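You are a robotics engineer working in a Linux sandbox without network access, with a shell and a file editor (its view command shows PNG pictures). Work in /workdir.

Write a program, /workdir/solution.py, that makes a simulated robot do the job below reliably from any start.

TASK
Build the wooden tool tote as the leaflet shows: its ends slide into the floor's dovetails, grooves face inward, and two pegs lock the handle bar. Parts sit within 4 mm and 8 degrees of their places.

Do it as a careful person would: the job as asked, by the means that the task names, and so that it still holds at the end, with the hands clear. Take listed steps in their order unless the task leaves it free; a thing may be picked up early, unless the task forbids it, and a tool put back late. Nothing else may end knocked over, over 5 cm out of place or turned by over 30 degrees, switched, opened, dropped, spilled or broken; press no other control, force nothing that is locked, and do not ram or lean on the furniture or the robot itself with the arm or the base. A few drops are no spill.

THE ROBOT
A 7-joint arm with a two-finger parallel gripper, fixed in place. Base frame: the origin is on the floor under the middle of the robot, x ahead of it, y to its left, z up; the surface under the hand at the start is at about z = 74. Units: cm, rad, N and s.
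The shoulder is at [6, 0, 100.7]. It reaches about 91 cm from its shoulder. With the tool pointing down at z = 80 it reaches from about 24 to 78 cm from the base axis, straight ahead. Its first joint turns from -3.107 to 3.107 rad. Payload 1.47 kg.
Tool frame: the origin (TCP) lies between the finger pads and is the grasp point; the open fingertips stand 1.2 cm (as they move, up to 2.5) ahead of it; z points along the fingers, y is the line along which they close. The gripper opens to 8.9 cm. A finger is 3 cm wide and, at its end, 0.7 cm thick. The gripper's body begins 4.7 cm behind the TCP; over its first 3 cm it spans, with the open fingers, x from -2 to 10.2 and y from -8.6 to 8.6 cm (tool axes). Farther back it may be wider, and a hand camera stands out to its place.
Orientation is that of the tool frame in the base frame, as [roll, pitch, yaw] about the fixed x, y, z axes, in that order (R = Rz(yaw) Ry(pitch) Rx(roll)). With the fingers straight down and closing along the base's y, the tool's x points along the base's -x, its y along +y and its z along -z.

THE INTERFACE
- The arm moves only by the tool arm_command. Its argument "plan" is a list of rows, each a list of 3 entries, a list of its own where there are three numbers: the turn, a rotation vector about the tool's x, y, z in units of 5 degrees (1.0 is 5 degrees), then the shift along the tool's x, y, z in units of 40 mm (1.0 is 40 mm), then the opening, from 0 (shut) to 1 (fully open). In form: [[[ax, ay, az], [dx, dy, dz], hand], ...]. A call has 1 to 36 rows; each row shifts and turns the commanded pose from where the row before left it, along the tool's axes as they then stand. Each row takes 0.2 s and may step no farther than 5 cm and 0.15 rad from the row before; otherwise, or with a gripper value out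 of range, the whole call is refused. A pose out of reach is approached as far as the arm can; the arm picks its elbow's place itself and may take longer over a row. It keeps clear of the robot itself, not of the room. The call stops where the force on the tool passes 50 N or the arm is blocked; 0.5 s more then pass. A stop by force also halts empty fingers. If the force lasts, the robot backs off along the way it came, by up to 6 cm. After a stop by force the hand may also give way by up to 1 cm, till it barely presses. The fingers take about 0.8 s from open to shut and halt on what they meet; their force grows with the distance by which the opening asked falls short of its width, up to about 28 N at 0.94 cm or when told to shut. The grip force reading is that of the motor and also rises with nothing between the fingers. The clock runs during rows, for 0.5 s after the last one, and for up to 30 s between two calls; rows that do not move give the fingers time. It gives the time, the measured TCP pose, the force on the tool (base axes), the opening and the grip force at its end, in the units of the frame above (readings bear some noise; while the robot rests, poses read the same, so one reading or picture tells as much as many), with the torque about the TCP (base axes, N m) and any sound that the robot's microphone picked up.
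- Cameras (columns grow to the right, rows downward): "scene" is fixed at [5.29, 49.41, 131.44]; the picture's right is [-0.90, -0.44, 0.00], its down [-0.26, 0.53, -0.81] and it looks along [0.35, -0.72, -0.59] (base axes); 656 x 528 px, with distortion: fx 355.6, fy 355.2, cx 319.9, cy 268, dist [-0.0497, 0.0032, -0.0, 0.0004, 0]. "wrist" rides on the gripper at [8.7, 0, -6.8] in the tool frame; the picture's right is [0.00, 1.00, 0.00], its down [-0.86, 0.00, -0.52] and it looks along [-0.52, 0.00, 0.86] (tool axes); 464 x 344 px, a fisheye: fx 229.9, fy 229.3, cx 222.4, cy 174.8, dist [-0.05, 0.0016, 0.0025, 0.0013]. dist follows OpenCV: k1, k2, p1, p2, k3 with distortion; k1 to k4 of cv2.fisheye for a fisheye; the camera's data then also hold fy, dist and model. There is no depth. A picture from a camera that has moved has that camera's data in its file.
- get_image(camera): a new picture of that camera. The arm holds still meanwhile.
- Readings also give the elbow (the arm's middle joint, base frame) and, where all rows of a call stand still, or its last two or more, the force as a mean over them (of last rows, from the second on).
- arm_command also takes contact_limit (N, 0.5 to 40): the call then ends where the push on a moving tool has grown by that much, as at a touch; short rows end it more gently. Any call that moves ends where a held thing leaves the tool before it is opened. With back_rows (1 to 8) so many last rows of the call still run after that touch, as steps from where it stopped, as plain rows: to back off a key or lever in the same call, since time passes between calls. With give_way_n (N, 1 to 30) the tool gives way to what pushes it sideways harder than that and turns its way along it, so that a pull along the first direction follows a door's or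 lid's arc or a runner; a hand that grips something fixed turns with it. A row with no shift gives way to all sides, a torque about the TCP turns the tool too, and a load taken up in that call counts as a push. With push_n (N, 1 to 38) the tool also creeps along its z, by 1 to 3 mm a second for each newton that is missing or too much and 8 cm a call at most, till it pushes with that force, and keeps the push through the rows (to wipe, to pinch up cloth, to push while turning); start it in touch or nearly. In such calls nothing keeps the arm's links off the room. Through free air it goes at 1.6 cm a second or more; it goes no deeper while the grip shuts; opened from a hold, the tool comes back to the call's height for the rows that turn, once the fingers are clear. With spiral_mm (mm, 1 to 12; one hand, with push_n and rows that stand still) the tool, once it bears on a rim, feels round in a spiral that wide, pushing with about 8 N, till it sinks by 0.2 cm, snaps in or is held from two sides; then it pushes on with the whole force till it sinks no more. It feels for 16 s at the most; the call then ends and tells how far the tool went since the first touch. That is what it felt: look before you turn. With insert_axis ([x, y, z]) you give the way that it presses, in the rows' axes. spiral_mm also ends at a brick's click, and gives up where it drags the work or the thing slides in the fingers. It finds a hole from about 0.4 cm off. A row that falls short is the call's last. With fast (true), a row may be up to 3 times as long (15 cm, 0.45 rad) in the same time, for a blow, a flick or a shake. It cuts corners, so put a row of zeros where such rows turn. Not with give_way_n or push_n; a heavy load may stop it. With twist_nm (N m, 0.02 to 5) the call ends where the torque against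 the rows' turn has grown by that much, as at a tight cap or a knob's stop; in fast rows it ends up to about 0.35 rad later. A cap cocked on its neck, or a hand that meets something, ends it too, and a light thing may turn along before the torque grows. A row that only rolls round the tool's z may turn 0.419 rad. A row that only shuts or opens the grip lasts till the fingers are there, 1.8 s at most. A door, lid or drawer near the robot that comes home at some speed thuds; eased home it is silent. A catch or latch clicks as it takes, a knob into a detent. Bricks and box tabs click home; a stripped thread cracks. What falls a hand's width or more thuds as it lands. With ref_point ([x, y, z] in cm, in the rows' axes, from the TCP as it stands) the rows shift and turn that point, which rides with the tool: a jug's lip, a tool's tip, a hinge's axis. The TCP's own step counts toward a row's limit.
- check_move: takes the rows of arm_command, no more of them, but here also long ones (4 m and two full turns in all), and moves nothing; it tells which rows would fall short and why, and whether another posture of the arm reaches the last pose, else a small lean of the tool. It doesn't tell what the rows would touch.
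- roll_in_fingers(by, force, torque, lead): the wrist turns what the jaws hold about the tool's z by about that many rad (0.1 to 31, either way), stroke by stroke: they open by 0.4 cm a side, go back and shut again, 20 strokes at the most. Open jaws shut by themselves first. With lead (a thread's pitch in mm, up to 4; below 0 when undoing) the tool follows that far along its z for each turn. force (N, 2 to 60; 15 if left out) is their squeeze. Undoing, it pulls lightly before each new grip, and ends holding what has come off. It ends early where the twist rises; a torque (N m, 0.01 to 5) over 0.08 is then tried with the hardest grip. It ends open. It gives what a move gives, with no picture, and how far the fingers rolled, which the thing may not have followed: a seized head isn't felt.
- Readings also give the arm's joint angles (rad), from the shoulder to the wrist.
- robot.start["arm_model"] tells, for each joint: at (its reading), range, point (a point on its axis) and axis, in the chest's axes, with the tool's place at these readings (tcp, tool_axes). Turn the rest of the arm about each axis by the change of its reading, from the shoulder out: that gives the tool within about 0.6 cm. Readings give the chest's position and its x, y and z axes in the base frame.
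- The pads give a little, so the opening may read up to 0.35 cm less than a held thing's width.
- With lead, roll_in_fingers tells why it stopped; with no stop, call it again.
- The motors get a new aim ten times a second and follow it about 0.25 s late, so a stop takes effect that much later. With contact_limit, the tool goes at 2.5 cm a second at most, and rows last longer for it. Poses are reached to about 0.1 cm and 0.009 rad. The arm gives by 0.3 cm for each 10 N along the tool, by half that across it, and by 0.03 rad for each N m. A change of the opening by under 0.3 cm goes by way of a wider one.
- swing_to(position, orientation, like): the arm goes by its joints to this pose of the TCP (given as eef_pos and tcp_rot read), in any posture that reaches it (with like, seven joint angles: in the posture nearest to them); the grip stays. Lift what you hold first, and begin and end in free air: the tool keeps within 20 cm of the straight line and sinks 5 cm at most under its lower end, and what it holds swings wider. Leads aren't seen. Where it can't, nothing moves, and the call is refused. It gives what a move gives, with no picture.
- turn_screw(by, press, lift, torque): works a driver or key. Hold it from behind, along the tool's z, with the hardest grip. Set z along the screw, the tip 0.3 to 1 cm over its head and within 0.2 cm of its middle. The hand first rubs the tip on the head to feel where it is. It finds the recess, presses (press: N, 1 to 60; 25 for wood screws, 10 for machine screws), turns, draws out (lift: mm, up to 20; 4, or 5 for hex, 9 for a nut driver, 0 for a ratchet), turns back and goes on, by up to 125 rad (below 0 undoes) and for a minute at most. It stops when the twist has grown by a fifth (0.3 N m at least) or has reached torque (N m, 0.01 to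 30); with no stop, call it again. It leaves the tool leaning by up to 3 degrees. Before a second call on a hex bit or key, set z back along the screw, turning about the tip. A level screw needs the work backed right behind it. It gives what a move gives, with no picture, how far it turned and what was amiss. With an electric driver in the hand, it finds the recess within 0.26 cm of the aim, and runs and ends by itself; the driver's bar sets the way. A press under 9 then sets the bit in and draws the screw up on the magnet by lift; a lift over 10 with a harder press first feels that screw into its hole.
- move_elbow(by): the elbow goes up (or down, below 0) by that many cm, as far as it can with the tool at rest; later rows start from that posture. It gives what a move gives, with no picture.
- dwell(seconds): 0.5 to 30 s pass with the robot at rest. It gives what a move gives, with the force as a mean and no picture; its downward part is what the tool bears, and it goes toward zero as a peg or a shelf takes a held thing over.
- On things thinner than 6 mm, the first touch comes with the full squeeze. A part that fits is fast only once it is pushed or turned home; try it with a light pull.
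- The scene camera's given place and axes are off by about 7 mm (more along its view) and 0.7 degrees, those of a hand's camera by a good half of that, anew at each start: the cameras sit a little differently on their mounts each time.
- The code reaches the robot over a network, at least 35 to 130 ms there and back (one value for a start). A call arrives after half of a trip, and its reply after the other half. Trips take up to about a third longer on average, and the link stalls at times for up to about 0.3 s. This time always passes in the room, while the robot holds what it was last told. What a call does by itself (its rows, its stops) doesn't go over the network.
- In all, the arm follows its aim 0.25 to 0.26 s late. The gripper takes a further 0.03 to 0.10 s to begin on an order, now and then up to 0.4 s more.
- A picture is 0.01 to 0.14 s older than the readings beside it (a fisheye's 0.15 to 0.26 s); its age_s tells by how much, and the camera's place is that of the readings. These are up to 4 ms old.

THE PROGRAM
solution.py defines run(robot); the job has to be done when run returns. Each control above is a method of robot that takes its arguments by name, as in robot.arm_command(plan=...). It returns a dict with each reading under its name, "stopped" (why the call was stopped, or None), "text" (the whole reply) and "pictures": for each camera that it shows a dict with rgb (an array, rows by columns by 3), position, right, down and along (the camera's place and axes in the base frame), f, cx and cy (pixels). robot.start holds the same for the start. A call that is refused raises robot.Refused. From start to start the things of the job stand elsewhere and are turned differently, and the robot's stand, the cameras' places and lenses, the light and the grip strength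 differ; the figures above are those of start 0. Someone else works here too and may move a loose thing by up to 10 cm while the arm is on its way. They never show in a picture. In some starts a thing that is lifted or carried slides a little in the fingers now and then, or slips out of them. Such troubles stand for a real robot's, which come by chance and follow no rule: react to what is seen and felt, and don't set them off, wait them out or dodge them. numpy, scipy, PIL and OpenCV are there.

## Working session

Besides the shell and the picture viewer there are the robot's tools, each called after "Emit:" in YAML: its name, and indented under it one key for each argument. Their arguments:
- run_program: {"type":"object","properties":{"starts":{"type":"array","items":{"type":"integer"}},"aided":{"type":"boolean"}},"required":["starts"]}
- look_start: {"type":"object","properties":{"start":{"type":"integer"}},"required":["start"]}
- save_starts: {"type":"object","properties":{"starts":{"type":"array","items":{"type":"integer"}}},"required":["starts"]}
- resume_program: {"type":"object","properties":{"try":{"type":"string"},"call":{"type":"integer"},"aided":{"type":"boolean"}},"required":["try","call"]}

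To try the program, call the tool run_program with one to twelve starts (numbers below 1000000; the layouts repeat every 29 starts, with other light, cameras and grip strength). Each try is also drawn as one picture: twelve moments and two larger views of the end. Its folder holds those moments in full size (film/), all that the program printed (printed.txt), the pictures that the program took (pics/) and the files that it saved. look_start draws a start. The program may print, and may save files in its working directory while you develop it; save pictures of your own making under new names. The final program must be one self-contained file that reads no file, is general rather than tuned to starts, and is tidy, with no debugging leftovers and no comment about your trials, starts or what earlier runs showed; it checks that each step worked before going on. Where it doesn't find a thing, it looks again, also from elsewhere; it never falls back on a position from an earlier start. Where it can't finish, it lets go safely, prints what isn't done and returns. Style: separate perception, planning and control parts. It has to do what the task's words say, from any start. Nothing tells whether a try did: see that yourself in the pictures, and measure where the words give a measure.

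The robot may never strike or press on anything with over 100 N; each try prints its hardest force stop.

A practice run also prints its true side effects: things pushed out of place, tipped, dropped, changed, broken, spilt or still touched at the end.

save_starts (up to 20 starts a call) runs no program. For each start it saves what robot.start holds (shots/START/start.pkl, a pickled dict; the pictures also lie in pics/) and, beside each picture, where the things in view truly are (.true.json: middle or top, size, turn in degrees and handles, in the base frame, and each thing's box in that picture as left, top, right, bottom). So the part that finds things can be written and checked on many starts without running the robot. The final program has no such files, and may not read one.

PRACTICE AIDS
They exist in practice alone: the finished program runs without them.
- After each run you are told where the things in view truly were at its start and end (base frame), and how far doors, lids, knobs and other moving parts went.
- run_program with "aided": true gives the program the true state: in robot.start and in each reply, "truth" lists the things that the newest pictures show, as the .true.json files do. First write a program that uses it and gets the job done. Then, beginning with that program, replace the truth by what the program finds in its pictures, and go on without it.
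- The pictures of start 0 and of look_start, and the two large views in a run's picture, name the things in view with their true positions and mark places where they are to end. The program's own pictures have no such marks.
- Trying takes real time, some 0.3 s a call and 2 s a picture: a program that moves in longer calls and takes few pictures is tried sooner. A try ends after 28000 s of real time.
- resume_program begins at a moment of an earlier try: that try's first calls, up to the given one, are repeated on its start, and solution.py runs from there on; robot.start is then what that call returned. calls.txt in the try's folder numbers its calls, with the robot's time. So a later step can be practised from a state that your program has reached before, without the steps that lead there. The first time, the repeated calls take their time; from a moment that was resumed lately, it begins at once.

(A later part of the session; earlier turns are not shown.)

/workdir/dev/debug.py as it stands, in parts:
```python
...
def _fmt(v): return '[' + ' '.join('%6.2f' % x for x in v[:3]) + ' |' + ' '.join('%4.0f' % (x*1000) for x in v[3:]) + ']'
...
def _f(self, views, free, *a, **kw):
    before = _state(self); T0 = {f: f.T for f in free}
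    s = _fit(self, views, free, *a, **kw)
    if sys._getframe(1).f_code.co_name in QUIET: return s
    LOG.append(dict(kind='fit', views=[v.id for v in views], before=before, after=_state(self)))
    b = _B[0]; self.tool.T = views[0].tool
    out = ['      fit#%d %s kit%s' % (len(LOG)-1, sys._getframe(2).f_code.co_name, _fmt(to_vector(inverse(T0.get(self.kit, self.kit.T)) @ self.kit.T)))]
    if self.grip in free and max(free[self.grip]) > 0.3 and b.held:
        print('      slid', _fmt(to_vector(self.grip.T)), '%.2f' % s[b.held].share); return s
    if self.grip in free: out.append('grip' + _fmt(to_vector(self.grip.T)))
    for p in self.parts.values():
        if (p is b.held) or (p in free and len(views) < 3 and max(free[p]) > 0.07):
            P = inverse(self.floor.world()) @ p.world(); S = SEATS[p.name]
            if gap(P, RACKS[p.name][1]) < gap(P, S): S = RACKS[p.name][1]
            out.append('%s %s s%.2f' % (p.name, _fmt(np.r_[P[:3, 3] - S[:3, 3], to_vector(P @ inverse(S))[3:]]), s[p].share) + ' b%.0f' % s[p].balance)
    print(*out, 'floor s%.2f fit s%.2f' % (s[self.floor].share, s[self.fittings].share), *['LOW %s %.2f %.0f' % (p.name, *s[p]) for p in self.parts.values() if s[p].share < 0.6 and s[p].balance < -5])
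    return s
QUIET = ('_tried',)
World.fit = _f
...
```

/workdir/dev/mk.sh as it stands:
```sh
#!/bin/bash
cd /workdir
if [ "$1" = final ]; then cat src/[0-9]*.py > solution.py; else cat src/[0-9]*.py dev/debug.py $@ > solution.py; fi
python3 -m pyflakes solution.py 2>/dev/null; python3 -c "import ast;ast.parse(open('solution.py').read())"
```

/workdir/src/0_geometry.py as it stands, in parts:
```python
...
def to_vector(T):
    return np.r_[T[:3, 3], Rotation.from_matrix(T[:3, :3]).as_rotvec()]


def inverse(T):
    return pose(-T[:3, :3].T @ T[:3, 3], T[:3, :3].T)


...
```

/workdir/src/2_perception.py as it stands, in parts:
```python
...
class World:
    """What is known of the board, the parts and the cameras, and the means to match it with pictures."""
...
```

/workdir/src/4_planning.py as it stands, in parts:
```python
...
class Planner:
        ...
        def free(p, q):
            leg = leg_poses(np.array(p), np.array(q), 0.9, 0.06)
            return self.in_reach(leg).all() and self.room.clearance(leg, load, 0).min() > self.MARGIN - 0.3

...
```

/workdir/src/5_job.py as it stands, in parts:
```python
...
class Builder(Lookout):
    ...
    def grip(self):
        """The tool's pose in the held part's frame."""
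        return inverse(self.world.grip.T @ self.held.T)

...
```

```bash
cd /workdir; cat src/5_job.py
```

```text
# ======================================================================================
# The job
# ======================================================================================

class Lookout:
    """Takes the empty hand about and keeps the world's model true to the pictures."""

    def __init__(self, robot):
        self.arm, self.world = Arm(robot), World()
        self.first_picture = robot.start["pictures"]["scene"]
        self.built = set()
        self.trails = {}

    def on_board(self, T):
        return self.world.kit.T @ T

    def aim(self):
        """The pose that the tool was told to hold, on the board."""
        return inverse(self.world.kit.T) @ self.arm.aim

    def hover(self, goal):
        """Takes the empty hand over everything to a pose given on the board."""
        way = Planner(self.world).overpass(self.aim(), goal, round(self.arm.opening))
        self.arm.move(*[(self.on_board(T), 3.5) for T in way + [goal]])
        self.arm.trim()

    def look(self, *cameras):
        return [self.world.view(self.arm.picture(camera), self.arm.tool, self.arm.opening) for camera in cameras]

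    def look_from(self, spots):
        """Wrist pictures from those of the tool poses that the arm reaches."""
        views = []
        for spot in spots:
            way = Planner(self.world).overpass(self.aim(), spot, round(self.arm.opening))
            if self.arm.reaches([self.on_board(T) for T in way + [spot]]):
                self.hover(spot)
                views += self.look("wrist")
        return views

    def match(self, views, free, reaches=(8, 4, 2, 2)):
        """Matches the board, the tote and the given frames with new pictures."""
        world = self.world
        loose = {world.kit: NUDGED, world.floor: IN_STOPS, **{part: IN_PLAY for part in self.built}, **free}
        if not all(view.fisheye for view in views):
            loose[world.scene_camera] = STEADY
        support = world.fit(views, loose, reaches=reaches, expected={world.floor: pose()})
        world.tool.T = self.arm.tool
        return support

    def inspect(self, part, uncertainty, *cameras):
        """Sees exactly where a part is, from where the hand is."""
        views = self.look("wrist", *cameras)
        share = self.match(views, {part: uncertainty})[part].share
        if max(share, self.world.refit(views, part, part, uncertainty, lengthwise(part.shape)).share) < 0.55:
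            self.lose(part)
            raise Trouble("it is not where it should be")

    def lose(self, part, trail=None):
        self.trails[part] = trail or [self.world.place_of(part)]
        self.world.missing.add(part)

    def find_board(self):
        """Places the board roughly; where the pictures do not show it, looks from elsewhere."""
        world, arm = self.world, self.arm
        views = [world.view(self.first_picture, arm.tool, arm.opening)]
        arm.move((at_height(arm.aim, max(arm.aim[2, 3], lookout(0)[2, 3] - 5)), 3))
        for azimuth in (20, -30, 70, None):
            score, world.kit.T = world.guess_kit(views)
            if score > 0.3:
                world.fit(views, {world.kit: (2, 2, 1, 0.001, 0.001, 0.04)}, reaches=(10, 6, 3))
                first = at_height(self.on_board(SURVEY_POSES[0]), arm.aim[2, 3])
                arm.swing(first, ready_joints(first))
                if self.survey():
                    return
            if azimuth is not None:
                arm.swing(lookout(azimuth), ready_joints(lookout(azimuth)))
                views = self.look("wrist", "scene")
        raise Trouble("the board is not to be seen")

    def survey(self):
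        """Goes over the board to place it exactly and learn how the cameras sit; tells whether it is there."""
        world, arm = self.world, self.arm
        free = {world.kit: (2, 2, 1, 0.002, 0.002, 0.04), world.wrist_camera: (0.5, 0.5, 0.5, 0.01, 0.01, 0.01)}
        expected = {world.kit: shift(*world.kit.T[:3, 3]) @ turn("z", heading(world.kit.T)),
                    world.wrist_camera: CAMERA_MOUNT, world.floor: pose()}
        views = []
        for spot in SURVEY_POSES:
            arm.move(*[(self.on_board(spot), 3.5)] * 3)
            views += self.look("wrist")
            support = world.fit(views, free, reaches=(14, 8, 4) if len(views) == 1 else (8, 4), expected=expected)
            if support[world.floor].share < 0.4:
                return False
            arm.prepare_opening(3)
        free.update({part: resting(part.T) for part in world.parts.values()})
        free[world.floor] = IN_STOPS
        for _ in range(2):
            support = world.fit(views, free, reaches=(3, 2), expected=expected)
            world.learn_spread(views)
        scene = self.look("scene")
        for reaches in ((10, 6, 3, 2), (2,)):
            world.fit(scene, {world.scene_camera: (1, 1, 1, 0.015, 0.015, 0.015)}, reaches=reaches)
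            world.learn_spread(scene)
        self.account_for_parts(views, support)
        return True

    def account_for_parts(self, views, support):
        """Searches the views for the parts that are missing or that they deny."""
        world = self.world
        for part in world.parts.values():
            if part not in self.built and support[part].share < 0.6 and support[part].balance < -10:
                self.lose(part)
        for part in world.parts.values():
            if part in world.missing:
                racks = [joint.goal for joint in rack_joints(part.shape, world.room(part))]
                Search(world, part, views, self.trails[part]).run([self.trails[part][-1], seat_of(part, world)] + racks)

    def take_stock(self, wanted):
        """Looks over the board, from ever more places, till the wanted part is accounted for."""
        world, views = self.world, []
        near = self.trails[wanted][-1] if wanted in world.missing else world.place_of(wanted)
        for spots in search_poses(apply(near, wanted.shape.middle)):
            views += self.look_from(spots)
            if not views:
                continue
            loose = {part: resting(world.place_of(part)) for part in world.parts.values()
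                     if part not in self.built and part not in world.missing}
            support = self.match(views, loose)
            if support[world.fittings].share < 0.4:
                world.kit.T = world.guess_kit(views)[1]
                support = self.match(views, {world.kit: (2, 2, 0.1, 0.002, 0.002, 0.04), **loose}, (14, 8, 4, 2))
            self.account_for_parts(views, support)
            if wanted not in world.missing:
                return
        raise Trouble("it is not to be found")


class Builder(Lookout):
    """Moves the parts into their joints, checks each and tries again where a step fails."""
    ROUNDS = 8

    def __init__(self, robot):
        super().__init__(robot)
        self.held = None

    # ---- holding

    def grip(self):
        """The tool's pose in the held part's frame."""
        return inverse(self.world.grip.T @ self.held.T)

    def held_pose(self):
        return inverse(self.world.kit.T) @ self.arm.tool @ inverse(self.grip())

    def tool_for(self, T):
        """The tool's pose that puts the held part at a pose given on the board."""
        return self.on_board(T) @ self.grip()

    def feel_to(self, T, step, force):
        return self.arm.attempt((self.tool_for(T), step), contact_limit=force)

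    def ease_home(self, T, way):
        """Takes the held part the last bit to a pose, and makes up for what the arm lags along a direction."""
        self.feel_to(T, 0.05, 8)
        for _ in range(3):
            short = (T[:3, 3] - self.held_pose()[:3, 3]) @ way
            if 0.04 < abs(short) < 0.4:
                self.arm.attempt((self.on_board(shift(*(short * way)) @ self.aim()), 0.05), contact_limit=6)

    def check_hold(self, free=None):
        """Sees how the tote stands and whether the held part has slid in the fingers."""
        world, views = self.world, self.look("wrist", "scene")
        self.match(views, {world.grip: HELD_FAST, **(free or {})}, (12, 6, 3, 2) if free else (4, 3, 2))
        world.refit(views, world.grip, self.held, SLID, SLIDES, gain=0.12)
        world.tool.T = self.arm.tool
        self.arm.trim()

    def pick(self, part, move):
        world, arm = self.world, self.arm
        part.T = part.T @ move.naming
        arm.prepare_opening(move.width + FINGER_PLAY)
        self.hover(shift(*move.run_up) @ world.place_of(part) @ move.grip)
        planned = world.place_of(part)
        self.inspect(part, resting(planned))
        if gap(planned, world.place_of(part)) > 1.5:
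            raise Trouble("it has been moved")
        outside, near, goal = (self.on_board(shift(*back) @ world.place_of(part) @ move.grip)
                               for back in (move.run_up, 0.4 * unit(move.run_up), (0, 0, 0)))
        arm.attempt((outside, 1), (near, 0.5), (goal, 0.1), contact_limit=5)
        if gap(arm.tool, goal) > 0.5 or not arm.grip(move.width):
            arm.set_opening(move.width + FINGER_PLAY)
            arm.move((outside, 0.8))
            raise Trouble("the fingers did not get hold of it")
        off = to_vector(inverse(arm.tool) @ goal) * (1, 0, 1, 0, 1, 0)
        world.grip.T, part.T, part.parent = from_vector(off), inverse(move.grip), world.grip
        world.tool.T, self.held = arm.tool, part

    def carry(self, planner, joint):
        """Lifts the held part clear and takes it to the start of a joint."""
        arm = self.arm
        load = planner.load(self.grip(), round(arm.opening, 1))
        top = planner.clear_above(self.aim(), load)
        way = [top] + planner.route(top, joint.start @ self.grip(), load)
        arm.move((shift(z=0.4) @ arm.aim, 0.2), (self.on_board(top), 0.5), contact_limit=8)
        way = [self.on_board(T) for T in way if gap(T, joint.start @ self.grip()) > 0.01]
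        arm.move(*[(T, 2.5) for T in way], *arm.easing(self.tool_for(joint.start), way[-1]))

    def let_go(self):
        """Opens the fingers a little and takes them off the part."""
        world, arm, part = self.world, self.arm, self.held
        grip, width = self.grip(), round(arm.opening, 1)
        part.T, part.parent, self.held = self.held_pose(), world.kit, None
        run_up = Planner(world, part).run_up(part.T, grip, width)
        away = self.on_board(shift(*(-5 * DOWN if run_up is None else run_up)) @ self.aim())
        arm.prepare_opening(width + FINGER_PLAY)
        arm.move((arm.aim, 1), *[(away, 1.2)] * 3)
        arm.trim()

    def put_away(self):
        """Frees the hand after a step has failed."""
        world, arm, part = self.world, self.arm, self.held
        if arm.opening < 0.3:
            self.lose(part, [inverse(world.kit.T) @ T @ inverse(self.grip()) for T in arm.trail])
            part.T, part.parent, self.held = self.trails[part][-1], world.kit, None
            return
        planner = Planner(world, part)
        joints = [joint for joint in rack_joints(part.shape, planner.room)
                  if planner.hand_fits(joint.poses_from(joint.depth) @ self.grip(), round(arm.opening, 1)).all()]
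        try:
            if not joints:
                raise Trouble("no rack can take it")
            joint = min(joints, key=lambda joint: gap(self.tool_for(joint.goal), arm.aim))
            self.carry(planner, joint)
            self.slide(joint)
        except Trouble:
            if arm.opening < 0.3:
                raise
            arm.attempt((shift(z=-apply(self.held_pose(), part.shape.corners)[:, 2].min()) @ arm.aim, 0.4), contact_limit=3)
        self.let_go()

    # ---- joining

    def slide(self, joint, short=0.0, force=4.0):
        """Slides the held part along a joint till it is so far short of the goal, feeling round where it catches."""
        arm, least_left, stalls = self.arm, np.inf, 0
        marks = [mark for rim in joint.rims for mark in ((rim + 0.3, 0.4), (rim - 0.5, 0.07))] + [(short + 0.3, 0.3)]
        while stalls < 3:
            left = joint.left(self.held_pose())
            legs = [(self.tool_for(joint.short_by(distance)), step) for distance, step in marks if short < distance < left]
            if arm.attempt(*legs, (self.tool_for(joint.short_by(short)), 0.08), contact_limit=force):
                return
            left = joint.left(self.held_pose())
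            if abs(left - short) < 0.25:
                return
            stalls, least_left = (0 if left < least_left - 0.5 else stalls + 1), min(left, least_left)
            if any(abs(left - rim) < 0.7 for rim in joint.rims):
                arm.feel_round(self.world.kit.T[:3, :3] @ joint.way, 3, 0.3)
            else:
                self.feel_to(shift(z=0.05 * (-1) ** stalls) @ joint.short_by(left + 0.3 * np.sign(left - short)), 0.1, 10)
                force += 2
        raise Trouble("it does not go in")

    def fit_end(self, part):
        self.check_hold()
        joint = joint_of(part, self.world)
        left = joint.left(self.held_pose())
        self.arm.attempt(*self.arm.easing(self.tool_for(joint.short_by(left)), step=0.5), contact_limit=4)
        if left > 1:
            self.slide(joint, 0.4, 5)
            self.match(self.look("wrist"), {self.world.grip: (0.1, 0.03, 0.05, 0.002, 0.005, 0.002)})
            self.arm.trim()
        self.ease_home(joint_of(part, self.world).goal, joint.way)

    def fit_from_above(self, part):
        joint = joint_of(part, self.world)
        for rim, short in zip(joint.rims, [rim + 0.8 for rim in joint.rims[1:]] + [0]):
            if joint.left(self.held_pose()) > rim:
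                self.check_hold()
                joint = joint_of(part, self.world)
                self.arm.attempt(*self.arm.easing(self.tool_for(joint.short_by(rim + 0.7)), step=0.4), contact_limit=4)
            if joint.left(self.held_pose()) > short:
                self.slide(joint, short)

    def wiggle(self, joint, start, end, rows, sway, heave):
        """Moves the bar along and sways it, so that an end that it has tilted can fall back upright."""
        k = np.arange(1, rows + 1)
        fade = np.minimum((rows - k) / 8, 1)
        path = np.c_[np.interp(k, (0, rows - 8), (start, end)), sway * fade * np.sin(k * np.pi / 4),
                     heave * fade * np.sin(k * np.pi / 14)]
        legs = [(self.tool_for(joint.goal @ shift(*p)), 1) for p in path]
        return self.arm.attempt(*legs, contact_limit=7) or self.feel_to(joint.short_by(end), 0.1, 6)

    def ends_upright(self):
        """Whether both ends' windows stand over their slots."""
        ends = [self.world.parts[name] for name in ENDS]
        self.check_hold({end: TILTED for end in ends})
        print("** leans", [round(abs(apply(end.T, (0, 0, WINDOW_Z[1]))[0]) - SLOT_X, 2) for end in ends])
        return all(abs(abs(apply(end.T, (0, 0, WINDOW_Z[1]))[0]) - SLOT_X) < 0.35 for end in ends)

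    def enter_window(self, part, halfway):
        """Works the bar's tip into the next window. A miss hardly pushes back, but it tilts the ends."""
        for sway in (0.25, 0.35, 0.45):
            joint = joint_of(part, self.world, halfway)
            rim = joint.rims[-1]
            self.arm.move(*self.arm.easing(self.tool_for(joint.short_by(rim + 0.8)), step=0.5), contact_limit=6)
            self.ends_upright()
            joint = joint_of(part, self.world, halfway)
            self.feel_to(joint.short_by(rim - 0.1), 0.1, 4)
            if self.wiggle(joint, rim - 0.1, rim - 1.0, 36, sway, sway / 2) and self.ends_upright():
                return
        raise Trouble("it does not go into the window")

    def fit_bar(self, part, halfway):
        joint = joint_of(part, self.world, halfway)
        if joint.left(self.held_pose()) > joint.rims[-1] - 0.5:
            self.enter_window(part, halfway)
            joint = joint_of(part, self.world, halfway)
        left = joint.left(self.held_pose())
        if left > 4:
            self.arm.move((self.tool_for(joint.short_by(1)), 0.5), contact_limit=6)
            left = 1
        if not (self.wiggle(joint, left, 0, 72 if left > 1.5 else 24, 0.15, 0.05) and self.ends_upright()):
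            raise Trouble("it drags the ends along")
        self.ease_home(shift(z=-0.08) @ joint_of(part, self.world, halfway).goal, joint.way)

    def press_peg(self, part):
        """Presses a peg down with the fingertips, which also tells whether it is home."""
        arm, home = self.arm, self.on_board(press_pose(seat_of(part, self.world)))
        above = shift(z=3) @ home
        arm.prepare_opening(0)
        arm.move(*[(above, 1)] * 4)
        for force in (8, 18):
            arm.attempt((shift(z=-0.7) @ home, 0.15), contact_limit=force)
            proud = arm.tool[2, 3] - home[2, 3]
            if proud < 0.35:
                break
        arm.prepare_opening(3)
        arm.move(*[(above, 1)] * 3)
        print("** proud", round(proud, 2))
        if proud < -0.45:
            self.lose(part)
            raise Trouble("it is not in its hole")
        return proud if proud > 0.35 else 0.0

    # ---- deciding

    def choose(self, planner, joints, exact_only, entered=False):
        """The easiest move into one of the joints that the arm reaches, or None."""
        for move in itertools.islice(planner.moves(joints, exact_only, entered), 25):
            way = planner.outline(move, self.aim(), entered)
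            if way and self.arm.reaches([self.on_board(T) for T in way]):
                return move
        return None

    def choose_rack(self, planner):
        """The easiest move into another rack, if need be with the part on end; or None."""
        shape = planner.part.shape
        for on_end in (False, True):
            racks = [rack for rack in rack_joints(shape, planner.room, on_end) if rack.left_for(shape, planner.place) is None]
            move = self.choose(planner, racks, False)
            if move:
                return move
        return None

    def choose_detour(self, planner):
        """A move that lays the part down where it can be gripped for a rack; or None."""
        for joint in lying_joints(planner.part.shape, planner.room):
            move = self.choose(planner, [joint], False)
            if move and self.choose_rack(planner.supposing(joint.goal)):
                return move
        return None

    def plan(self, part, joint=None, entered=False):
        """A planner and its move: into the joint if a grip allows it, or else to a place for a better grip.

        Where the hand has no room, the leaflet is taken to stand a little farther back.
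        """
        for leeway in (0, 1, 2, 3):
            planner = Planner(self.world, part, leeway)
            move = joint and self.choose(planner, [joint], True, entered)
            if not move and not entered:
                move = self.choose_rack(planner) or self.choose_detour(planner)
            if move:
                return planner, move
        raise Trouble(f"there is no way to grip the {part.name}")

    def stow(self, part, planner, move):
        """Stands a part in a rack, out of the way and ready for a good grip."""
        self.pick(part, move)
        self.carry(planner, move.joint)
        self.check_hold()
        if move.joint.rims:
            self.slide(move.joint)
        else:
            self.feel_to(move.joint.goal, 0.15, 3)
        self.let_go()
        part.T = settled(part.T, part.shape)
        self.inspect(part, resting(part.T))

    def join(self, part, halfway, retreat, entered):
        """Fits the held part and lets it go. If that fails, draws it back."""
        try:
            if part.shape is BAR:
                self.fit_bar(part, halfway)
            elif part.shape is END:
                self.fit_end(part)
            else:
                self.fit_from_above(part)
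        except Slipped:
            raise
        except Trouble:
            if not self.arm.attempt(*[(self.tool_for(T), 0.3) for T in retreat], contact_limit=12) or entered:
                self.let_go()
            raise
        self.let_go()
        proud = self.press_peg(part) if part.shape is PEG else 0.0
        seat = shift(z=proud) @ seat_of(part, self.world)
        part.T = at_height(part.T, seat[2, 3]) if part.shape in (END, BAR) else seat
        self.inspect(part, SEATED, "scene")

    def advance(self, part):
        """Makes the next move that brings a part nearer to its seat."""
        world = self.world
        left = joint_of(part, world).left_for(part.shape, world.place_of(part))
        entered = left is not None
        halfway = part.shape is BAR and not (entered and left < SLOT_X + 1.5)
        joint = joint_of(part, world, halfway)
        for other in world.parts.values():
            if other not in (part, *self.built, *world.missing) and not entered and blocks(other, part, joint, world):
                return self.stow(other, *self.plan(other))
        planner, move = self.plan(part, joint, entered)
        if move.joint is not joint:
            return self.stow(part, planner, move)
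        self.pick(part, move)
        if not entered:
            self.carry(planner, joint)
        self.join(part, halfway, [self.held_pose()] if entered else [joint.mouth, joint.start], entered)

    def is_home(self, part, slack):
        """Whether a part sits in its seat; one that slides in sideways may be so far short of it or beyond."""
        off, angle = misfit(part, seat_of(part, self.world), self.world)
        way = joint_of(part, self.world).way
        along = abs(off @ way) < slack if part.shape in (END, BAR) else off[2] < 0.25
        return part not in self.world.missing and along and np.linalg.norm(np.cross(off, way)) < 0.45 and angle < 4

    def install(self, part):
        unsure = part in self.world.missing
        self.built.discard(part)
        for attempt in range(self.ROUNDS):
            try:
                if self.held:
                    self.put_away()
                if unsure:
                    self.take_stock(part)
                    unsure = False
                if not self.is_home(part, 0.15 + 0.03 * attempt):
                    self.advance(part)
                if self.is_home(part, 0.15 + 0.03 * attempt):
                    part.attach(self.world.floor)
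                    self.built.add(part)
                    return
            except Trouble as trouble:
                print(f"Trouble with the {part.name}: {trouble}.")
                unsure = True
        raise Trouble(f"the {part.name} is not in its place")

    def review(self):
        """Looks the tote over and returns the parts that are not in their places."""
        world = self.world
        views = self.look_from(REVIEW_POSES)
        support = self.match(views, {part: SEATED for part in self.built})
        faults = []
        for name, part in world.parts.items():
            off, angle = misfit(part, world.floor.T @ SEATS[name], world)
            print("** review", name, np.round(off, 2), round(angle, 1), np.round(support[part], 2))
            if part not in self.built or support[part].share < 0.4 or np.linalg.norm(off) > 0.4 or angle > 8:
                faults.append(name)
        return faults

    def free_hand(self):
        """Lets go safely of whatever is held, and rises."""
        for _ in range(2):
            if self.held:
                with contextlib.suppress(Trouble):
                    self.put_away()
        self.arm.attempt((at_height(self.arm.aim, max(self.arm.aim[2, 3], TABLE_Z + 26)), 2))

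    def build(self):
        """Returns the names of the parts that are not in their places at the end."""
        try:
            self.find_board()
            for name in STEPS:
                self.install(self.world.parts[name])
            return self.review()
        except Trouble as trouble:
            print(f"Giving up: {trouble}.")
            self.free_hand()
            return [name for name, part in self.world.parts.items() if part not in self.built]


def run(robot):
    faults = Builder(robot).build()
    print(f"Not done: {', '.join(faults)}." if faults else "The tote is built.")
```

```bash
cd /workdir; python3 - <<'E'
s=open('dev/debug.py').read()
s=s.replace("QUIET = ('_tried',)","QUIET = ('_tried', 'refit')")
s=s.replace("""    if self.grip in free and max(free[self.grip]) > 0.3 and b.held:
        print('      slid', _fmt(to_vector(self.grip.T)), '%.2f' % s[b.held].share); return s
""","")
s+='''
_refit = World.refit
def _r(self, views, frame, part, uncertainty, offsets, gain=0.0):
    T = frame.T; t = time.process_time(); s = _refit(self, views, frame, part, uncertainty, offsets, gain)
    if frame.T is not T: print('      ** refit', part.name, _fmt(to_vector(inverse(T) @ frame.T)), 's%.2f b%.0f %.1fs' % (*s, time.process_time() - t))
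    return s
World.refit = _r
'''
open('dev/debug.py','w').write(s)
E
dev/mk.sh; cat dev/lg.sh; ls runs | tail -8
```

```text
#!/bin/bash
grep -E "^ *[0-9]+ +[0-9.]+ .* n[0-9]|fit#|^--|^Trouble|Error|^\*\*|went since" /workdir/runs/$1/out.txt | sed -E 's/ +/ /g; s/\[ /[/g; s/ \]/]/g' | cut -c1-${2:-260}
018_start12
018_start16
018_start2
018_start4
019_start16
019_start19
019_start20
019_start4
```

Emit:
run_program:
  starts: [10,11,13]

```text
start 10: the program ran to its end; ended at 789 s after 347 calls; force stops 1, the hardest at 50 N; side effects: none; picture: runs/020_start10/film.png
truly, at the start (base frame, cm): tote end middle [23.0, 51.3, 82.4], turned -45.0 degrees; tote side middle [52.3, 14.1, 78.8], turned -45.0 degrees; oak peg middle [64.0, 28.6, 78.1], turned -45.0 degrees; tote end middle [18.2, 56.1, 82.4], turned 135.0 degrees; tote side middle [56.7, 18.5, 78.8], turned 135.0 degrees; oak peg middle [68.2, 24.4, 78.1], turned -45.0 degrees; tote divider middle [13.4, 60.8, 78.0], turned -45.0 degrees; tote divider middle [32.2, 64.0, 78.0], turned -45.0 degrees; tote divider middle [26.9, 69.3, 78.0], turned -45.0 degrees; oak handle bar middle [50.4, 50.4, 77.4], turned -45.0 degrees; tote floor middle [42.1, 42.1, 76.1], turned -45.0 degrees; tote board middle [42.1, 42.1, 75.8], turned -45.0 degrees
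truly, at the end (base frame, cm): tote end middle [51.8, 32.3, 83.4], turned -44.0 degrees; tote side middle [39.6, 36.3, 79.1], turned -44.0 degrees; oak peg middle [52.6, 31.3, 88.2], turned 135.0 degrees; tote end middle [35.3, 48.3, 83.4], turned 136.0 degrees; tote side middle [47.4, 44.4, 79.1], turned 136.0 degrees; oak peg middle [34.4, 49.2, 88.2], turned -42.0 degrees; tote divider middle [39.5, 44.2, 79.8], turned -44.0 degrees; tote divider middle [47.4, 36.5, 79.8], turned -44.0 degrees; tote divider middle [43.5, 40.4, 79.8], turned -44.0 degrees; oak handle bar middle [43.5, 40.3, 87.9], turned -44.0 degrees; tote floor middle [43.6, 40.4, 76.1], turned -44.0 degrees; tote board middle [43.7, 40.4, 75.8], turned -44.0 degrees; tote leaflet middle [64.4, 61.1, 87.3], turned -37.0 degrees
Trouble with the first end: the arm was stopped (stopped in row 9: the force on the tool passed its limit at 50 N (the readings ar
** search#28 first end True mid [-19.95   -6.894   7.251] up [-0. -0.  1.] head 0 s0.92 b196  9s
Trouble with the second side: it has been moved.
** search#69 second side True mid [ 26.241 -12.8     3.666] up [-0.007 -0.088  0.996] head -0 s0.85 b145  13s
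Trouble with the second divider: it is not where it should be.
** search#104 second divider True mid [-0.03  -0.014  4.635] up [ 0. -0.  1.] head -0 s0.97 b161  8s
Trouble with the handle bar: it does not go into the window.
Trouble with the first peg: it slipped in the fingers.
** search#162 first peg True mid [15.81   5.109  2.485] up [0. 0. 1.] head -180 s0.89 b29  13s
The tote is built.

start 11: the program ran to its end; ended at 536 s after 234 calls; force stops 0; side effects: none; picture: runs/020_start11/film.png
truly, at the start (base frame, cm): tote end middle [8.8, 51.3, 82.4], turned -45.0 degrees; tote side middle [38.2, 14.1, 78.8], turned -45.0 degrees; oak peg middle [49.9, 28.6, 78.1], turned -45.0 degrees; tote end middle [4.0, 56.1, 82.4], turned 135.0 degrees; tote side middle [42.6, 18.5, 78.8], turned 135.0 degrees; oak peg middle [54.1, 24.4, 78.1], turned -45.0 degrees; tote divider middle [-0.7, 60.8, 78.0], turned -45.0 degrees; tote divider middle [18.0, 64.0, 78.0], turned -45.0 degrees; tote divider middle [12.7, 69.3, 78.0], turned -45.0 degrees; oak handle bar middle [36.3, 50.4, 77.4], turned -45.0 degrees; tote floor middle [27.9, 42.1, 76.1], turned -45.0 degrees; tote board middle [27.9, 42.1, 75.8], turned -45.0 degrees
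truly, at the end (base frame, cm): tote end middle [36.2, 33.9, 83.4], turned -45.0 degrees; tote side middle [24.0, 38.1, 79.1], turned -45.0 degrees; oak peg middle [37.0, 32.9, 88.2], turned -45.0 degrees; tote end middle [20.0, 50.3, 83.4], turned 135.0 degrees; tote side middle [32.1, 46.1, 79.1], turned 135.0 degrees; oak peg middle [19.0, 51.2, 88.2], turned -42.0 degrees; tote divider middle [24.2, 46.0, 79.8], turned -45.0 degrees; tote divider middle [31.9, 38.2, 79.8], turned -46.0 degrees; tote divider middle [28.0, 42.1, 79.8], turned -45.0 degrees; oak handle bar middle [28.0, 42.1, 87.9], turned -45.0 degrees; tote floor middle [27.9, 42.0, 76.1], turned -45.0 degrees; tote board middle [27.9, 42.1, 75.8], turned -45.0 degrees; tote leaflet middle [50.3, 60.3, 87.3], turned -49.0 degrees
The tote is built.

start 13: the program ran to its end; ended at 537 s after 231 calls; force stops 0; side effects: none; picture: runs/020_start13/film.png
truly, at the start (base frame, cm): tote end middle [19.4, 47.7, 82.4], turned -45.0 degrees; tote side middle [48.8, 10.6, 78.8], turned -45.0 degrees; oak peg middle [60.5, 25.1, 78.1], turned -45.0 degrees; tote end middle [14.6, 52.5, 82.4], turned 135.0 degrees; tote side middle [53.2, 15.0, 78.8], turned 135.0 degrees; oak peg middle [64.7, 20.9, 78.1], turned -45.0 degrees; tote divider middle [9.9, 57.3, 78.0], turned -45.0 degrees; tote divider middle [28.6, 60.5, 78.0], turned -45.0 degrees; tote divider middle [23.3, 65.8, 78.0], turned -45.0 degrees; oak handle bar middle [46.9, 46.9, 77.4], turned -45.0 degrees; tote floor middle [38.5, 38.5, 76.1], turned -45.0 degrees; tote board middle [38.5, 38.5, 75.8], turned -45.0 degrees
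truly, at the end (base frame, cm): tote end middle [46.7, 30.5, 83.4], turned -45.0 degrees; tote side middle [34.6, 34.6, 79.1], turned -45.0 degrees; oak peg middle [47.7, 29.6, 88.2], turned -47.0 degrees; tote end middle [30.4, 46.8, 83.4], turned 135.0 degrees; tote side middle [42.6, 42.6, 79.1], turned 135.0 degrees; oak peg middle [29.6, 47.8, 88.2], turned -45.0 degrees; tote divider middle [34.7, 42.5, 79.8], turned -45.0 degrees; tote divider middle [42.5, 34.7, 79.8], turned -45.0 degrees; tote divider middle [38.5, 38.6, 79.8], turned -45.0 degrees; oak handle bar middle [38.6, 38.7, 87.9], turned -45.0 degrees; tote floor middle [38.6, 38.6, 76.1], turned -45.0 degrees; tote board middle [38.5, 38.5, 75.8], turned -45.0 degrees; tote leaflet middle [61.8, 54.4, 87.3], turned -46.0 degrees
The tote is built.
```

```bash
cd /workdir; dev/lg.sh 020_start10 230 | head -70
```

```text
 1 0.8 find_board<build n1 at [13.99 44.14 33.75] e[0.00 0.00 0.00 | 0 0 0] F [-0.7 0.2 -0.5] M [-0.02 0.05 -0.01] w 8.89 
 fit#1 build kit[0.34 -0.14 0.30 | 0 1 6] floor s0.92 fit s0.89
 2 4.3 swing<find_board n0 at [0.01 0.03 33.43] e[21.13 18.76 0.00 | -4 -3 -2352] F [-0.1 -0.2 -0.2] M [-0.01 0. -0.03] w 8.89 
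 3 5.9 survey<find_board n5 at [-0.03 0. 25.03] e[-0.03 0.00 0.03 | -3 2 0] F [-0.1 0.1 -0.2] M [0.02 0.02 0.] w 8.89 
 fit#3 find_board kit[0.47 -0.67 -0.88 | -0 -1 -11] floor s0.71 fit s0.86
 5 8.4 survey<find_board n8 at [-19.92 -0.05 21.07] e[0.08 -0.05 0.07 | -4 4 1] F [-0.1 -0.4 0.7] M [-0.01 -0.01 0.01] w 3.00 
 fit#5 find_board kit[0.17 0.05 0.35 | 0 -1 3] floor s0.83 fit s0.86
 7 11.9 survey<find_board n13 at [-10.03 -1.92 19.36] e[-0.03 0.08 -0.14 | -0 5 5] F [0.6 0.8 0.4] M [-0. -0. -0.02] w 3.00 
 fit#7 find_board kit[-0.30 0.15 -0.06 | 0 1 -1] floor s0.85 fit s0.87
 9 14.4 survey<find_board n7 at [3.97 0.09 8.82] e[-0.03 0.09 -0.18 | -1 -1 2] F [-0.2 0.1 -0.1] M [-0. -0. -0.03] w 3.00 
 fit#9 find_board kit[0.00 0.01 0.04 | -0 -0 1] floor s0.89 fit s0.88
 11 18.3 survey<find_board n14 at [3.96 -0.07 8.94] e[-0.04 -0.07 -0.06 | 2 -1 -0] F [0.3 -0.3 0.2] M [0.04 0.01 -0.] w 3.00 
 fit#11 find_board kit[0.02 -0.00 0.20 | -2 -0 2] floor s0.92 fit s0.88
 13 22.3 survey<find_board n14 at [2.01 -0.02 8.94] e[0.01 -0.02 -0.06 | -2 -1 2] F [-0.1 -0.7 0.4] M [0.02 -0.02 -0.] w 3.00 
 fit#13 find_board kit[0.00 -0.00 -0.00 | 0 -0 -0] floor s0.93 fit s0.87
 15 26.4 survey<find_board n14 at [22.09 -2.11 19.36] e[0.09 -0.11 -0.14 | 1 -1 -3] F [0.3 -0.1 -0.4] M [-0.01 -0.01 -0.02] w 3.00 
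 fit#15 find_board kit[-0.00 0.00 0.01 | 0 0 0] floor s0.92 fit s0.86
 fit#16 find_board kit[-0.01 0.01 -0.03 | 1 -0 -0] floor s0.98 fit s0.94
 fit#17 find_board kit[0.00 0.00 0.00 | 0 -0 0] floor s0.98 fit s0.93
 fit#19 find_board kit[0.00 0.00 0.00 | 0 0 0] floor s0.96 fit s0.95
 fit#20 find_board kit[0.00 0.00 0.00 | 0 0 0] floor s0.96 fit s0.95
** choose first end exact w1.2 (-20.0 -7.0 11.6 f90 t0,-0) -> (11.5 -0.0 12.6 f90 t0,-0) checks 1 0.4s
 19 34.8 hover<pick n17 at [-19.95 -6.99 18.58] e[0.03 0.00 -0.03 | 0 -1 -2] F [-0.5 0.2 0.4] M [0. -0. 0.01] w 2.48 
 fit#22 inspect kit[-0.01 -0.01 -0.02 | -0 -0 0] first end [0.00 -0.02 -0.00 | 0 1 1] s0.92 b61 floor s0.97 fit s0.95
 21 39.5 pick<advance n19 at [-20.06 -7.1 11.54] e[-0.08 -0.07 -0.08 | 0 -1 -4] F [0.2 -0.6 0.8] M [-0.02 -0.01 0.02] w 2.48 co=5 
 22 40.6 set_opening<grip n1 at [-20.02 -7.03 11.55] e[-0.03 0.00 -0.07 | 0 1 5] F [-0.4 0.6 1.1] M [-0.04 -0.03 0.01] w 1.22 
 23 43.3 carry<advance n10 at [-20.02 -7.08 15.3] e[-0.04 -0.05 -0.07 | 0 1 7] F [-0.5 0.6 -1.8] M [0. -0.01 0.02] w 1.22 co=8 
 24 45.6 carry<advance n26 at [-14.44 -7.32 15.09] e[-25.94 3.40 1.16 | 11 48 20] F [-4. -1.3 -0.6] M [-0.1 0.41 0.17] w 1.25 stopped in row 9: the force on the tool passed its limit at 50 N (the readings are from after the stop) 
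Trouble with the first end: the arm was stopped (stopped in row 9: the force on the tool passed its limit at 50 N (the readings are from after the stop); the commanded pose is now the measured one).
 25 47.2 carry<put_away n4 at [-14.44 -7.26 15.18] e[-0.01 0.06 0.09 | 1 -3 -2] F [-3.6 -0.8 1.9] M [-0.04 0.36 0.12] w 1.25 co=8 {'stops so far': '1, the hardest at 50 N'} 
 26 50.8 carry<put_away n15 at [-18.86 -6.67 15.18] e[1.14 0.33 0.34 | 0 -41 -0] F [12.8 -2.1 9.] M [-0.08 -0.77 0.91] w 1.32 {'stops so far': '1, the hardest at 50 N'} 
 27 51.8 slide<put_away n24 at [-18.58 -6.63 15.16] e[1.42 0.37 3.52 | -2 -56 8] F [5.1 -1.4 0.4] M [-0.06 -0.32 0.32] w 1.22 co=4.0 stopped in row 2: TOUCH {'stops so far': '1, the hardest at 50 N'} 
 28 55.1 feel_to<slide n16 at [-18.57 -6.64 15.2] e[1.43 0.35 -0.33 | -2 -48 6] F [3.9 -1.1 1.2] M [-0.03 -0.4 0.38] w 1.22 co=10 stopped in row 13: TOUCH {'stops so far': '1, the hardest at 50 N'} 
 29 56.3 slide<put_away n27 at [-18.52 -6.62 15.19] e[1.48 0.38 3.55 | -5 -54 10] F [1.1 -0.6 0.4] M [-0.04 -0.22 0.19] w 1.22 co=6.0 stopped in row 3: TOUCH {'stops so far': '1, the hardest at 50 N'} 
 30 59.8 feel_to<slide n15 at [-18.67 -6.65 15.26] e[1.33 0.35 -0.20 | -5 -38 -3] F [4.2 -1.8 1.7] M [0.01 -0.39 0.26] w 1.26 co=10 stopped in row 15: TOUCH {'stops so far': '1, the hardest at 50 N'} 
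 31 61.1 slide<put_away n26 at [-18.67 -6.61 15.24] e[1.33 0.39 3.60 | -7 -45 -3] F [5.9 -1.2 0.6] M [0.03 -0.35 0.25] w 1.26 co=8.0 stopped in row 4: TOUCH {'stops so far': '1, the hardest at 50 N'} 
 32 64.5 feel_to<slide n14 at [-18.78 -6.72 15.39] e[1.22 0.28 -0.21 | -9 -38 -6] F [5.9 -2.5 1.6] M [0.04 -0.44 0.38] w 1.34 co=10 stopped in row 14: TOUCH {'stops so far': '1, the hardest at 50 N'} 
 33 65.9 slide<put_away n26 at [-18.74 -6.58 15.35] e[1.26 0.42 3.71 | -9 -36 -7] F [6.3 -1.3 0.4] M [0.11 -0.46 0.38] w 1.34 co=10.0 stopped in row 4: TOUCH {'stops so far': '1, the hardest at 50 N'} 
 34 69.1 feel_to<slide n13 at [-19.39 -6.74 15.79] e[0.61 0.25 0.18 | -10 5 -14] F [10.9 1.4 -0.3] M [0.18 -0.48 0.89] w 1.45 co=10 {'stops so far': '1, the hardest at 50 N'} 
 35 69.8 put_away<install n11 at [-19.07 -6.66 15.9] e[0.93 0.34 4.49 | -9 -12 -10] F [5.2 -0.8 0.9] M [0.09 -0.45 0.51] w 1.38 co=3 stopped in row 1: TOUCH {'stops so far': '1, the hardest at 50 N'} 
 36 73.3 let_go<put_away n9 at [-19.29 -6.81 22.71] e[-0.13 -0.15 -0.19 | -2 18 -9] F [0.4 0.6 0.5] M [-0.03 0.06 0.02] w 2.66 {'stops so far': '1, the hardest at 50 N'} 
 38 77.5 hover<look_from n18 at [-8.19 -8.63 23.03] e[-0.17 0.07 0.03 | -2 5 1] F [-0.1 -0. 0.5] M [-0.01 -0.01 0.01] w 2.66 {'stops so far': '1, the hardest at 50 N'} 
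 41 80.5 hover<look_from n11 at [-18.99 -13.71 22.89] e[0.03 -0.01 -0.11 | 4 4 -0] F [-0.4 0.9 -0.4] M [0.01 -0.01 -0.01] w 2.66 {'stops so far': '1, the hardest at 50 N'} 
 44 83.4 hover<look_from n11 at [-30.11 -8.63 23.17] e[-0.09 0.07 0.17 | -2 3 -0] F [0.6 0.9 -0.1] M [-0.01 -0.06 0.01] w 2.66 {'stops so far': '1, the hardest at 50 N'} 
 fit#26 take_stock kit[0.29 -0.05 -0.00 | -0 0 8] floor s0.53 fit s0.36 LOW first end 0.35 -323 LOW second end 0.31 -223 LOW first divider 0.42 -60 LOW second divider 0.22 -102 LOW third divider 0.33 -95
 fit#27 take_stock kit[0.24 0.75 -0.01 | 1 1 2] floor s0.96 fit s0.95 LOW first end 0.28 -357
** search#28 first end True mid [-19.95 -6.894 7.251] up [-0. -0. 1.] head 0 s0.92 b196 9s
** choose first end exact w1.2 (-20.0 -6.9 11.6 f90 t0,0) -> (11.5 0.0 12.6 f90 t-0,-0) checks 1 0.3s
 47 99.9 hover<pick n16 at [-20.01 -6.95 18.54] e[-0.06 -0.05 -0.07 | -1 1 -3] F [0.3 0.7 0.3] M [0.01 0.01 0.02] w 2.45 {'stops so far': '1, the hardest at 50 N'} 
 fit#30 inspect kit[-0.02 -0.05 -0.03 | -0 -0 -2] first end [0.08 0.06 0.00 | -0 0 0] s0.92 b60 floor s0.97 fit s0.95 LOW second side 0.52 -5
 49 104.5 pick<advance n19 at [-19.86 -6.96 11.61] e[0.08 -0.05 -0.00 | -1 1 2] F [0.6 -0.3 -0.3] M [0.02 -0.01 0.] w 2.45 co=5 {'stops so far': '1, the hardest at 50 N'} 
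 50 105.7 set_opening<grip n1 at [-19.89 -6.94 11.6] e[0.04 -0.03 -0.01 | -1 3 2] F [-0.1 0.8 -0.2] M [0.01 0.03 0.03] w 1.19 {'stops so far': '1, the hardest at 50 N'} 
 51 108.4 carry<advance n10 at [-19.87 -6.85 15.46] e[0.07 0.06 0.10 | -1 3 0] F [0. 0.1 -0.8] M [0.01 -0.01 -0.02] w 1.19 co=8 {'stops so far': '1, the hardest at 50 N'} 
 52 114.1 carry<advance n26 at [11.61 -10.7 14.14] e[0.14 0.02 0.15 | -2 -4 3] F [0.1 -0.1 -0.6] M [-0.01 -0.01 0.] w 1.19 {'stops so far': '1, the hardest at 50 N'} 
 fit#33 check_hold kit[0.02 0.05 0.01 | 0 -0 1] grip[0.02 0.00 -0.00 | 1 0 -0] first end [0.16 -10.77 1.62 | -2 -4 1] s0.92 b95 floor s0.98 fit s0.93 LOW second side 0.29 -203
 55 118.1 fit_end<join n9 at [11.45 -10.8 12.71] e[-0.02 -0.00 0.13 | -3 -3 1] F [-0.4 -0.2 -1.1] M [-0.01 0.02 0.01] w 1.19 co=4 {'stops so far': '1, the hardest at 50 N'} 
 56 125.9 slide<fit_end n36 at [11.48 -2.74 12.59] e[0.01 0.09 -0.00 | -3 -3 1] F [-0.5 -0.1 -0.5] M [0. 0.01 0.05] w 1.19 co=5 {'stops so far': '1, the hardest at 50 N'} 
 57 128.7 slide<fit_end n11 at [11.47 -0.44 12.6] e[0.00 -0.02 0.02 | 3 -0 1] F [2.1 -0.2 -0.6] M [-0.01 -0.06 0.04] w 1.19 co=5 {'stops so far': '1, the hardest at 50 N'} 
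 fit#35 fit_end kit[-0.03 -0.04 0.02 | -0 -0 -1] grip[0.03 0.00 0.02 | 1 -2 -0] first end [-0.01 -0.41 0.06 | -1 0 1] s0.94 b83 floor s0.99 fit s0.89 LOW second side 0.50 -31
 59 131.1 feel_to<ease_home n8 at [11.51 -0.03 12.56] e[0.00 -0.03 -0.05 | 1 2 1] F [0.9 -0.1 -2.2] M [0.01 -0.05 -0.02] w 1.19 co=8 {'stops so far': '1, the hardest at 50 N'} 
 60 133.7 let_go<join n9 at [11.5 0.1 19.67] e[-0.01 0.10 0.06 | 1 2 1] F [0.5 0.1 0.3] M [-0.01 -0.02 -0.02] w 2.56 {'stops so far': '1, the hardest at 50 N'} 
 fit#38 inspect kit[-0.03 -0.02 -0.01 | -0 -0 0] first end [-0.02 -0.02 -0.00 | -1 -0 2] s0.92 b91 floor s0.97 fit s0.95 LOW second side 0.45 -74
** choose second end exact w1.2 (-26.8 -6.9 11.6 f90 t0,-0) -> (-11.5 0.0 12.6 f90 t0,0) checks 1 0.3s
 64 138.6 hover<pick n16 at [-26.92 -6.87 18.77] e[-0.10 0.08 0.16 | 3 -1 0] F [-0.1 0.4 -0.1] M [0.01 -0.01 0.02] w 2.56 {'stops so far': '1, the hardest at 50 N'} 
 fit#40 inspect kit[0.05 0.03 0.01 | -0 0 1] second end [-0.07 0.04 -0.00 | 0 0 -7] s0.92 b70 floor s0.98 fit s0.96
 66 143.2 pick<advance n19 at [-26.87 -7.04 11.52] e[-0.02 -0.09 -0.09 | 0 -2 -4] F [0.4 0.2 -0.1] M [0.04 -0.01 -0.02] w 2.56 co=5 {'stops so far': '1, the hardest at 50 N'} 
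 67 144.3 set_opening<grip n1 at [-26.9 -7.02 11.52] e[-0.05 -0.06 -0.09 | 0 -2 -2] F [0.7 0.3 -0.1] M [-0. -0.01 -0.01] w 1.18 {'stops so far': '1, the hardest at 50 N'} 
 68 147.0 carry<advance n10 at [-26.85 -6.96 15.35] e[0.00 -0.01 -0.01 | 0 -2 -4] F [0.7 -0.4 -1.1] M [-0.01 0. 0.02] w 1.18 co=8 {'stops so far': '1, the hardest at 50 N'} 
 69 151.6 carry<advance n20 at [-11.5 -10.84 13.87] e[-0.01 -0.09 -0.02 | 1 -2 -2] F [-0.5 0.4 -0.1] M [0.01 -0.02 0.02] w 1.18 {'stops so far': '1, the hardest at 50 N'} 
 fit#43 check_hold kit[-0.01 0.03 -0.00 | 0 -0 -1] grip[0.07 -0.00 -0.08 | 0 -1 -0] second end [0.03 -10.83 1.45 | 0 -2 -0] s0.96 b88 floor s0.98 fit s0.97 LOW second side 0.36 -74
```

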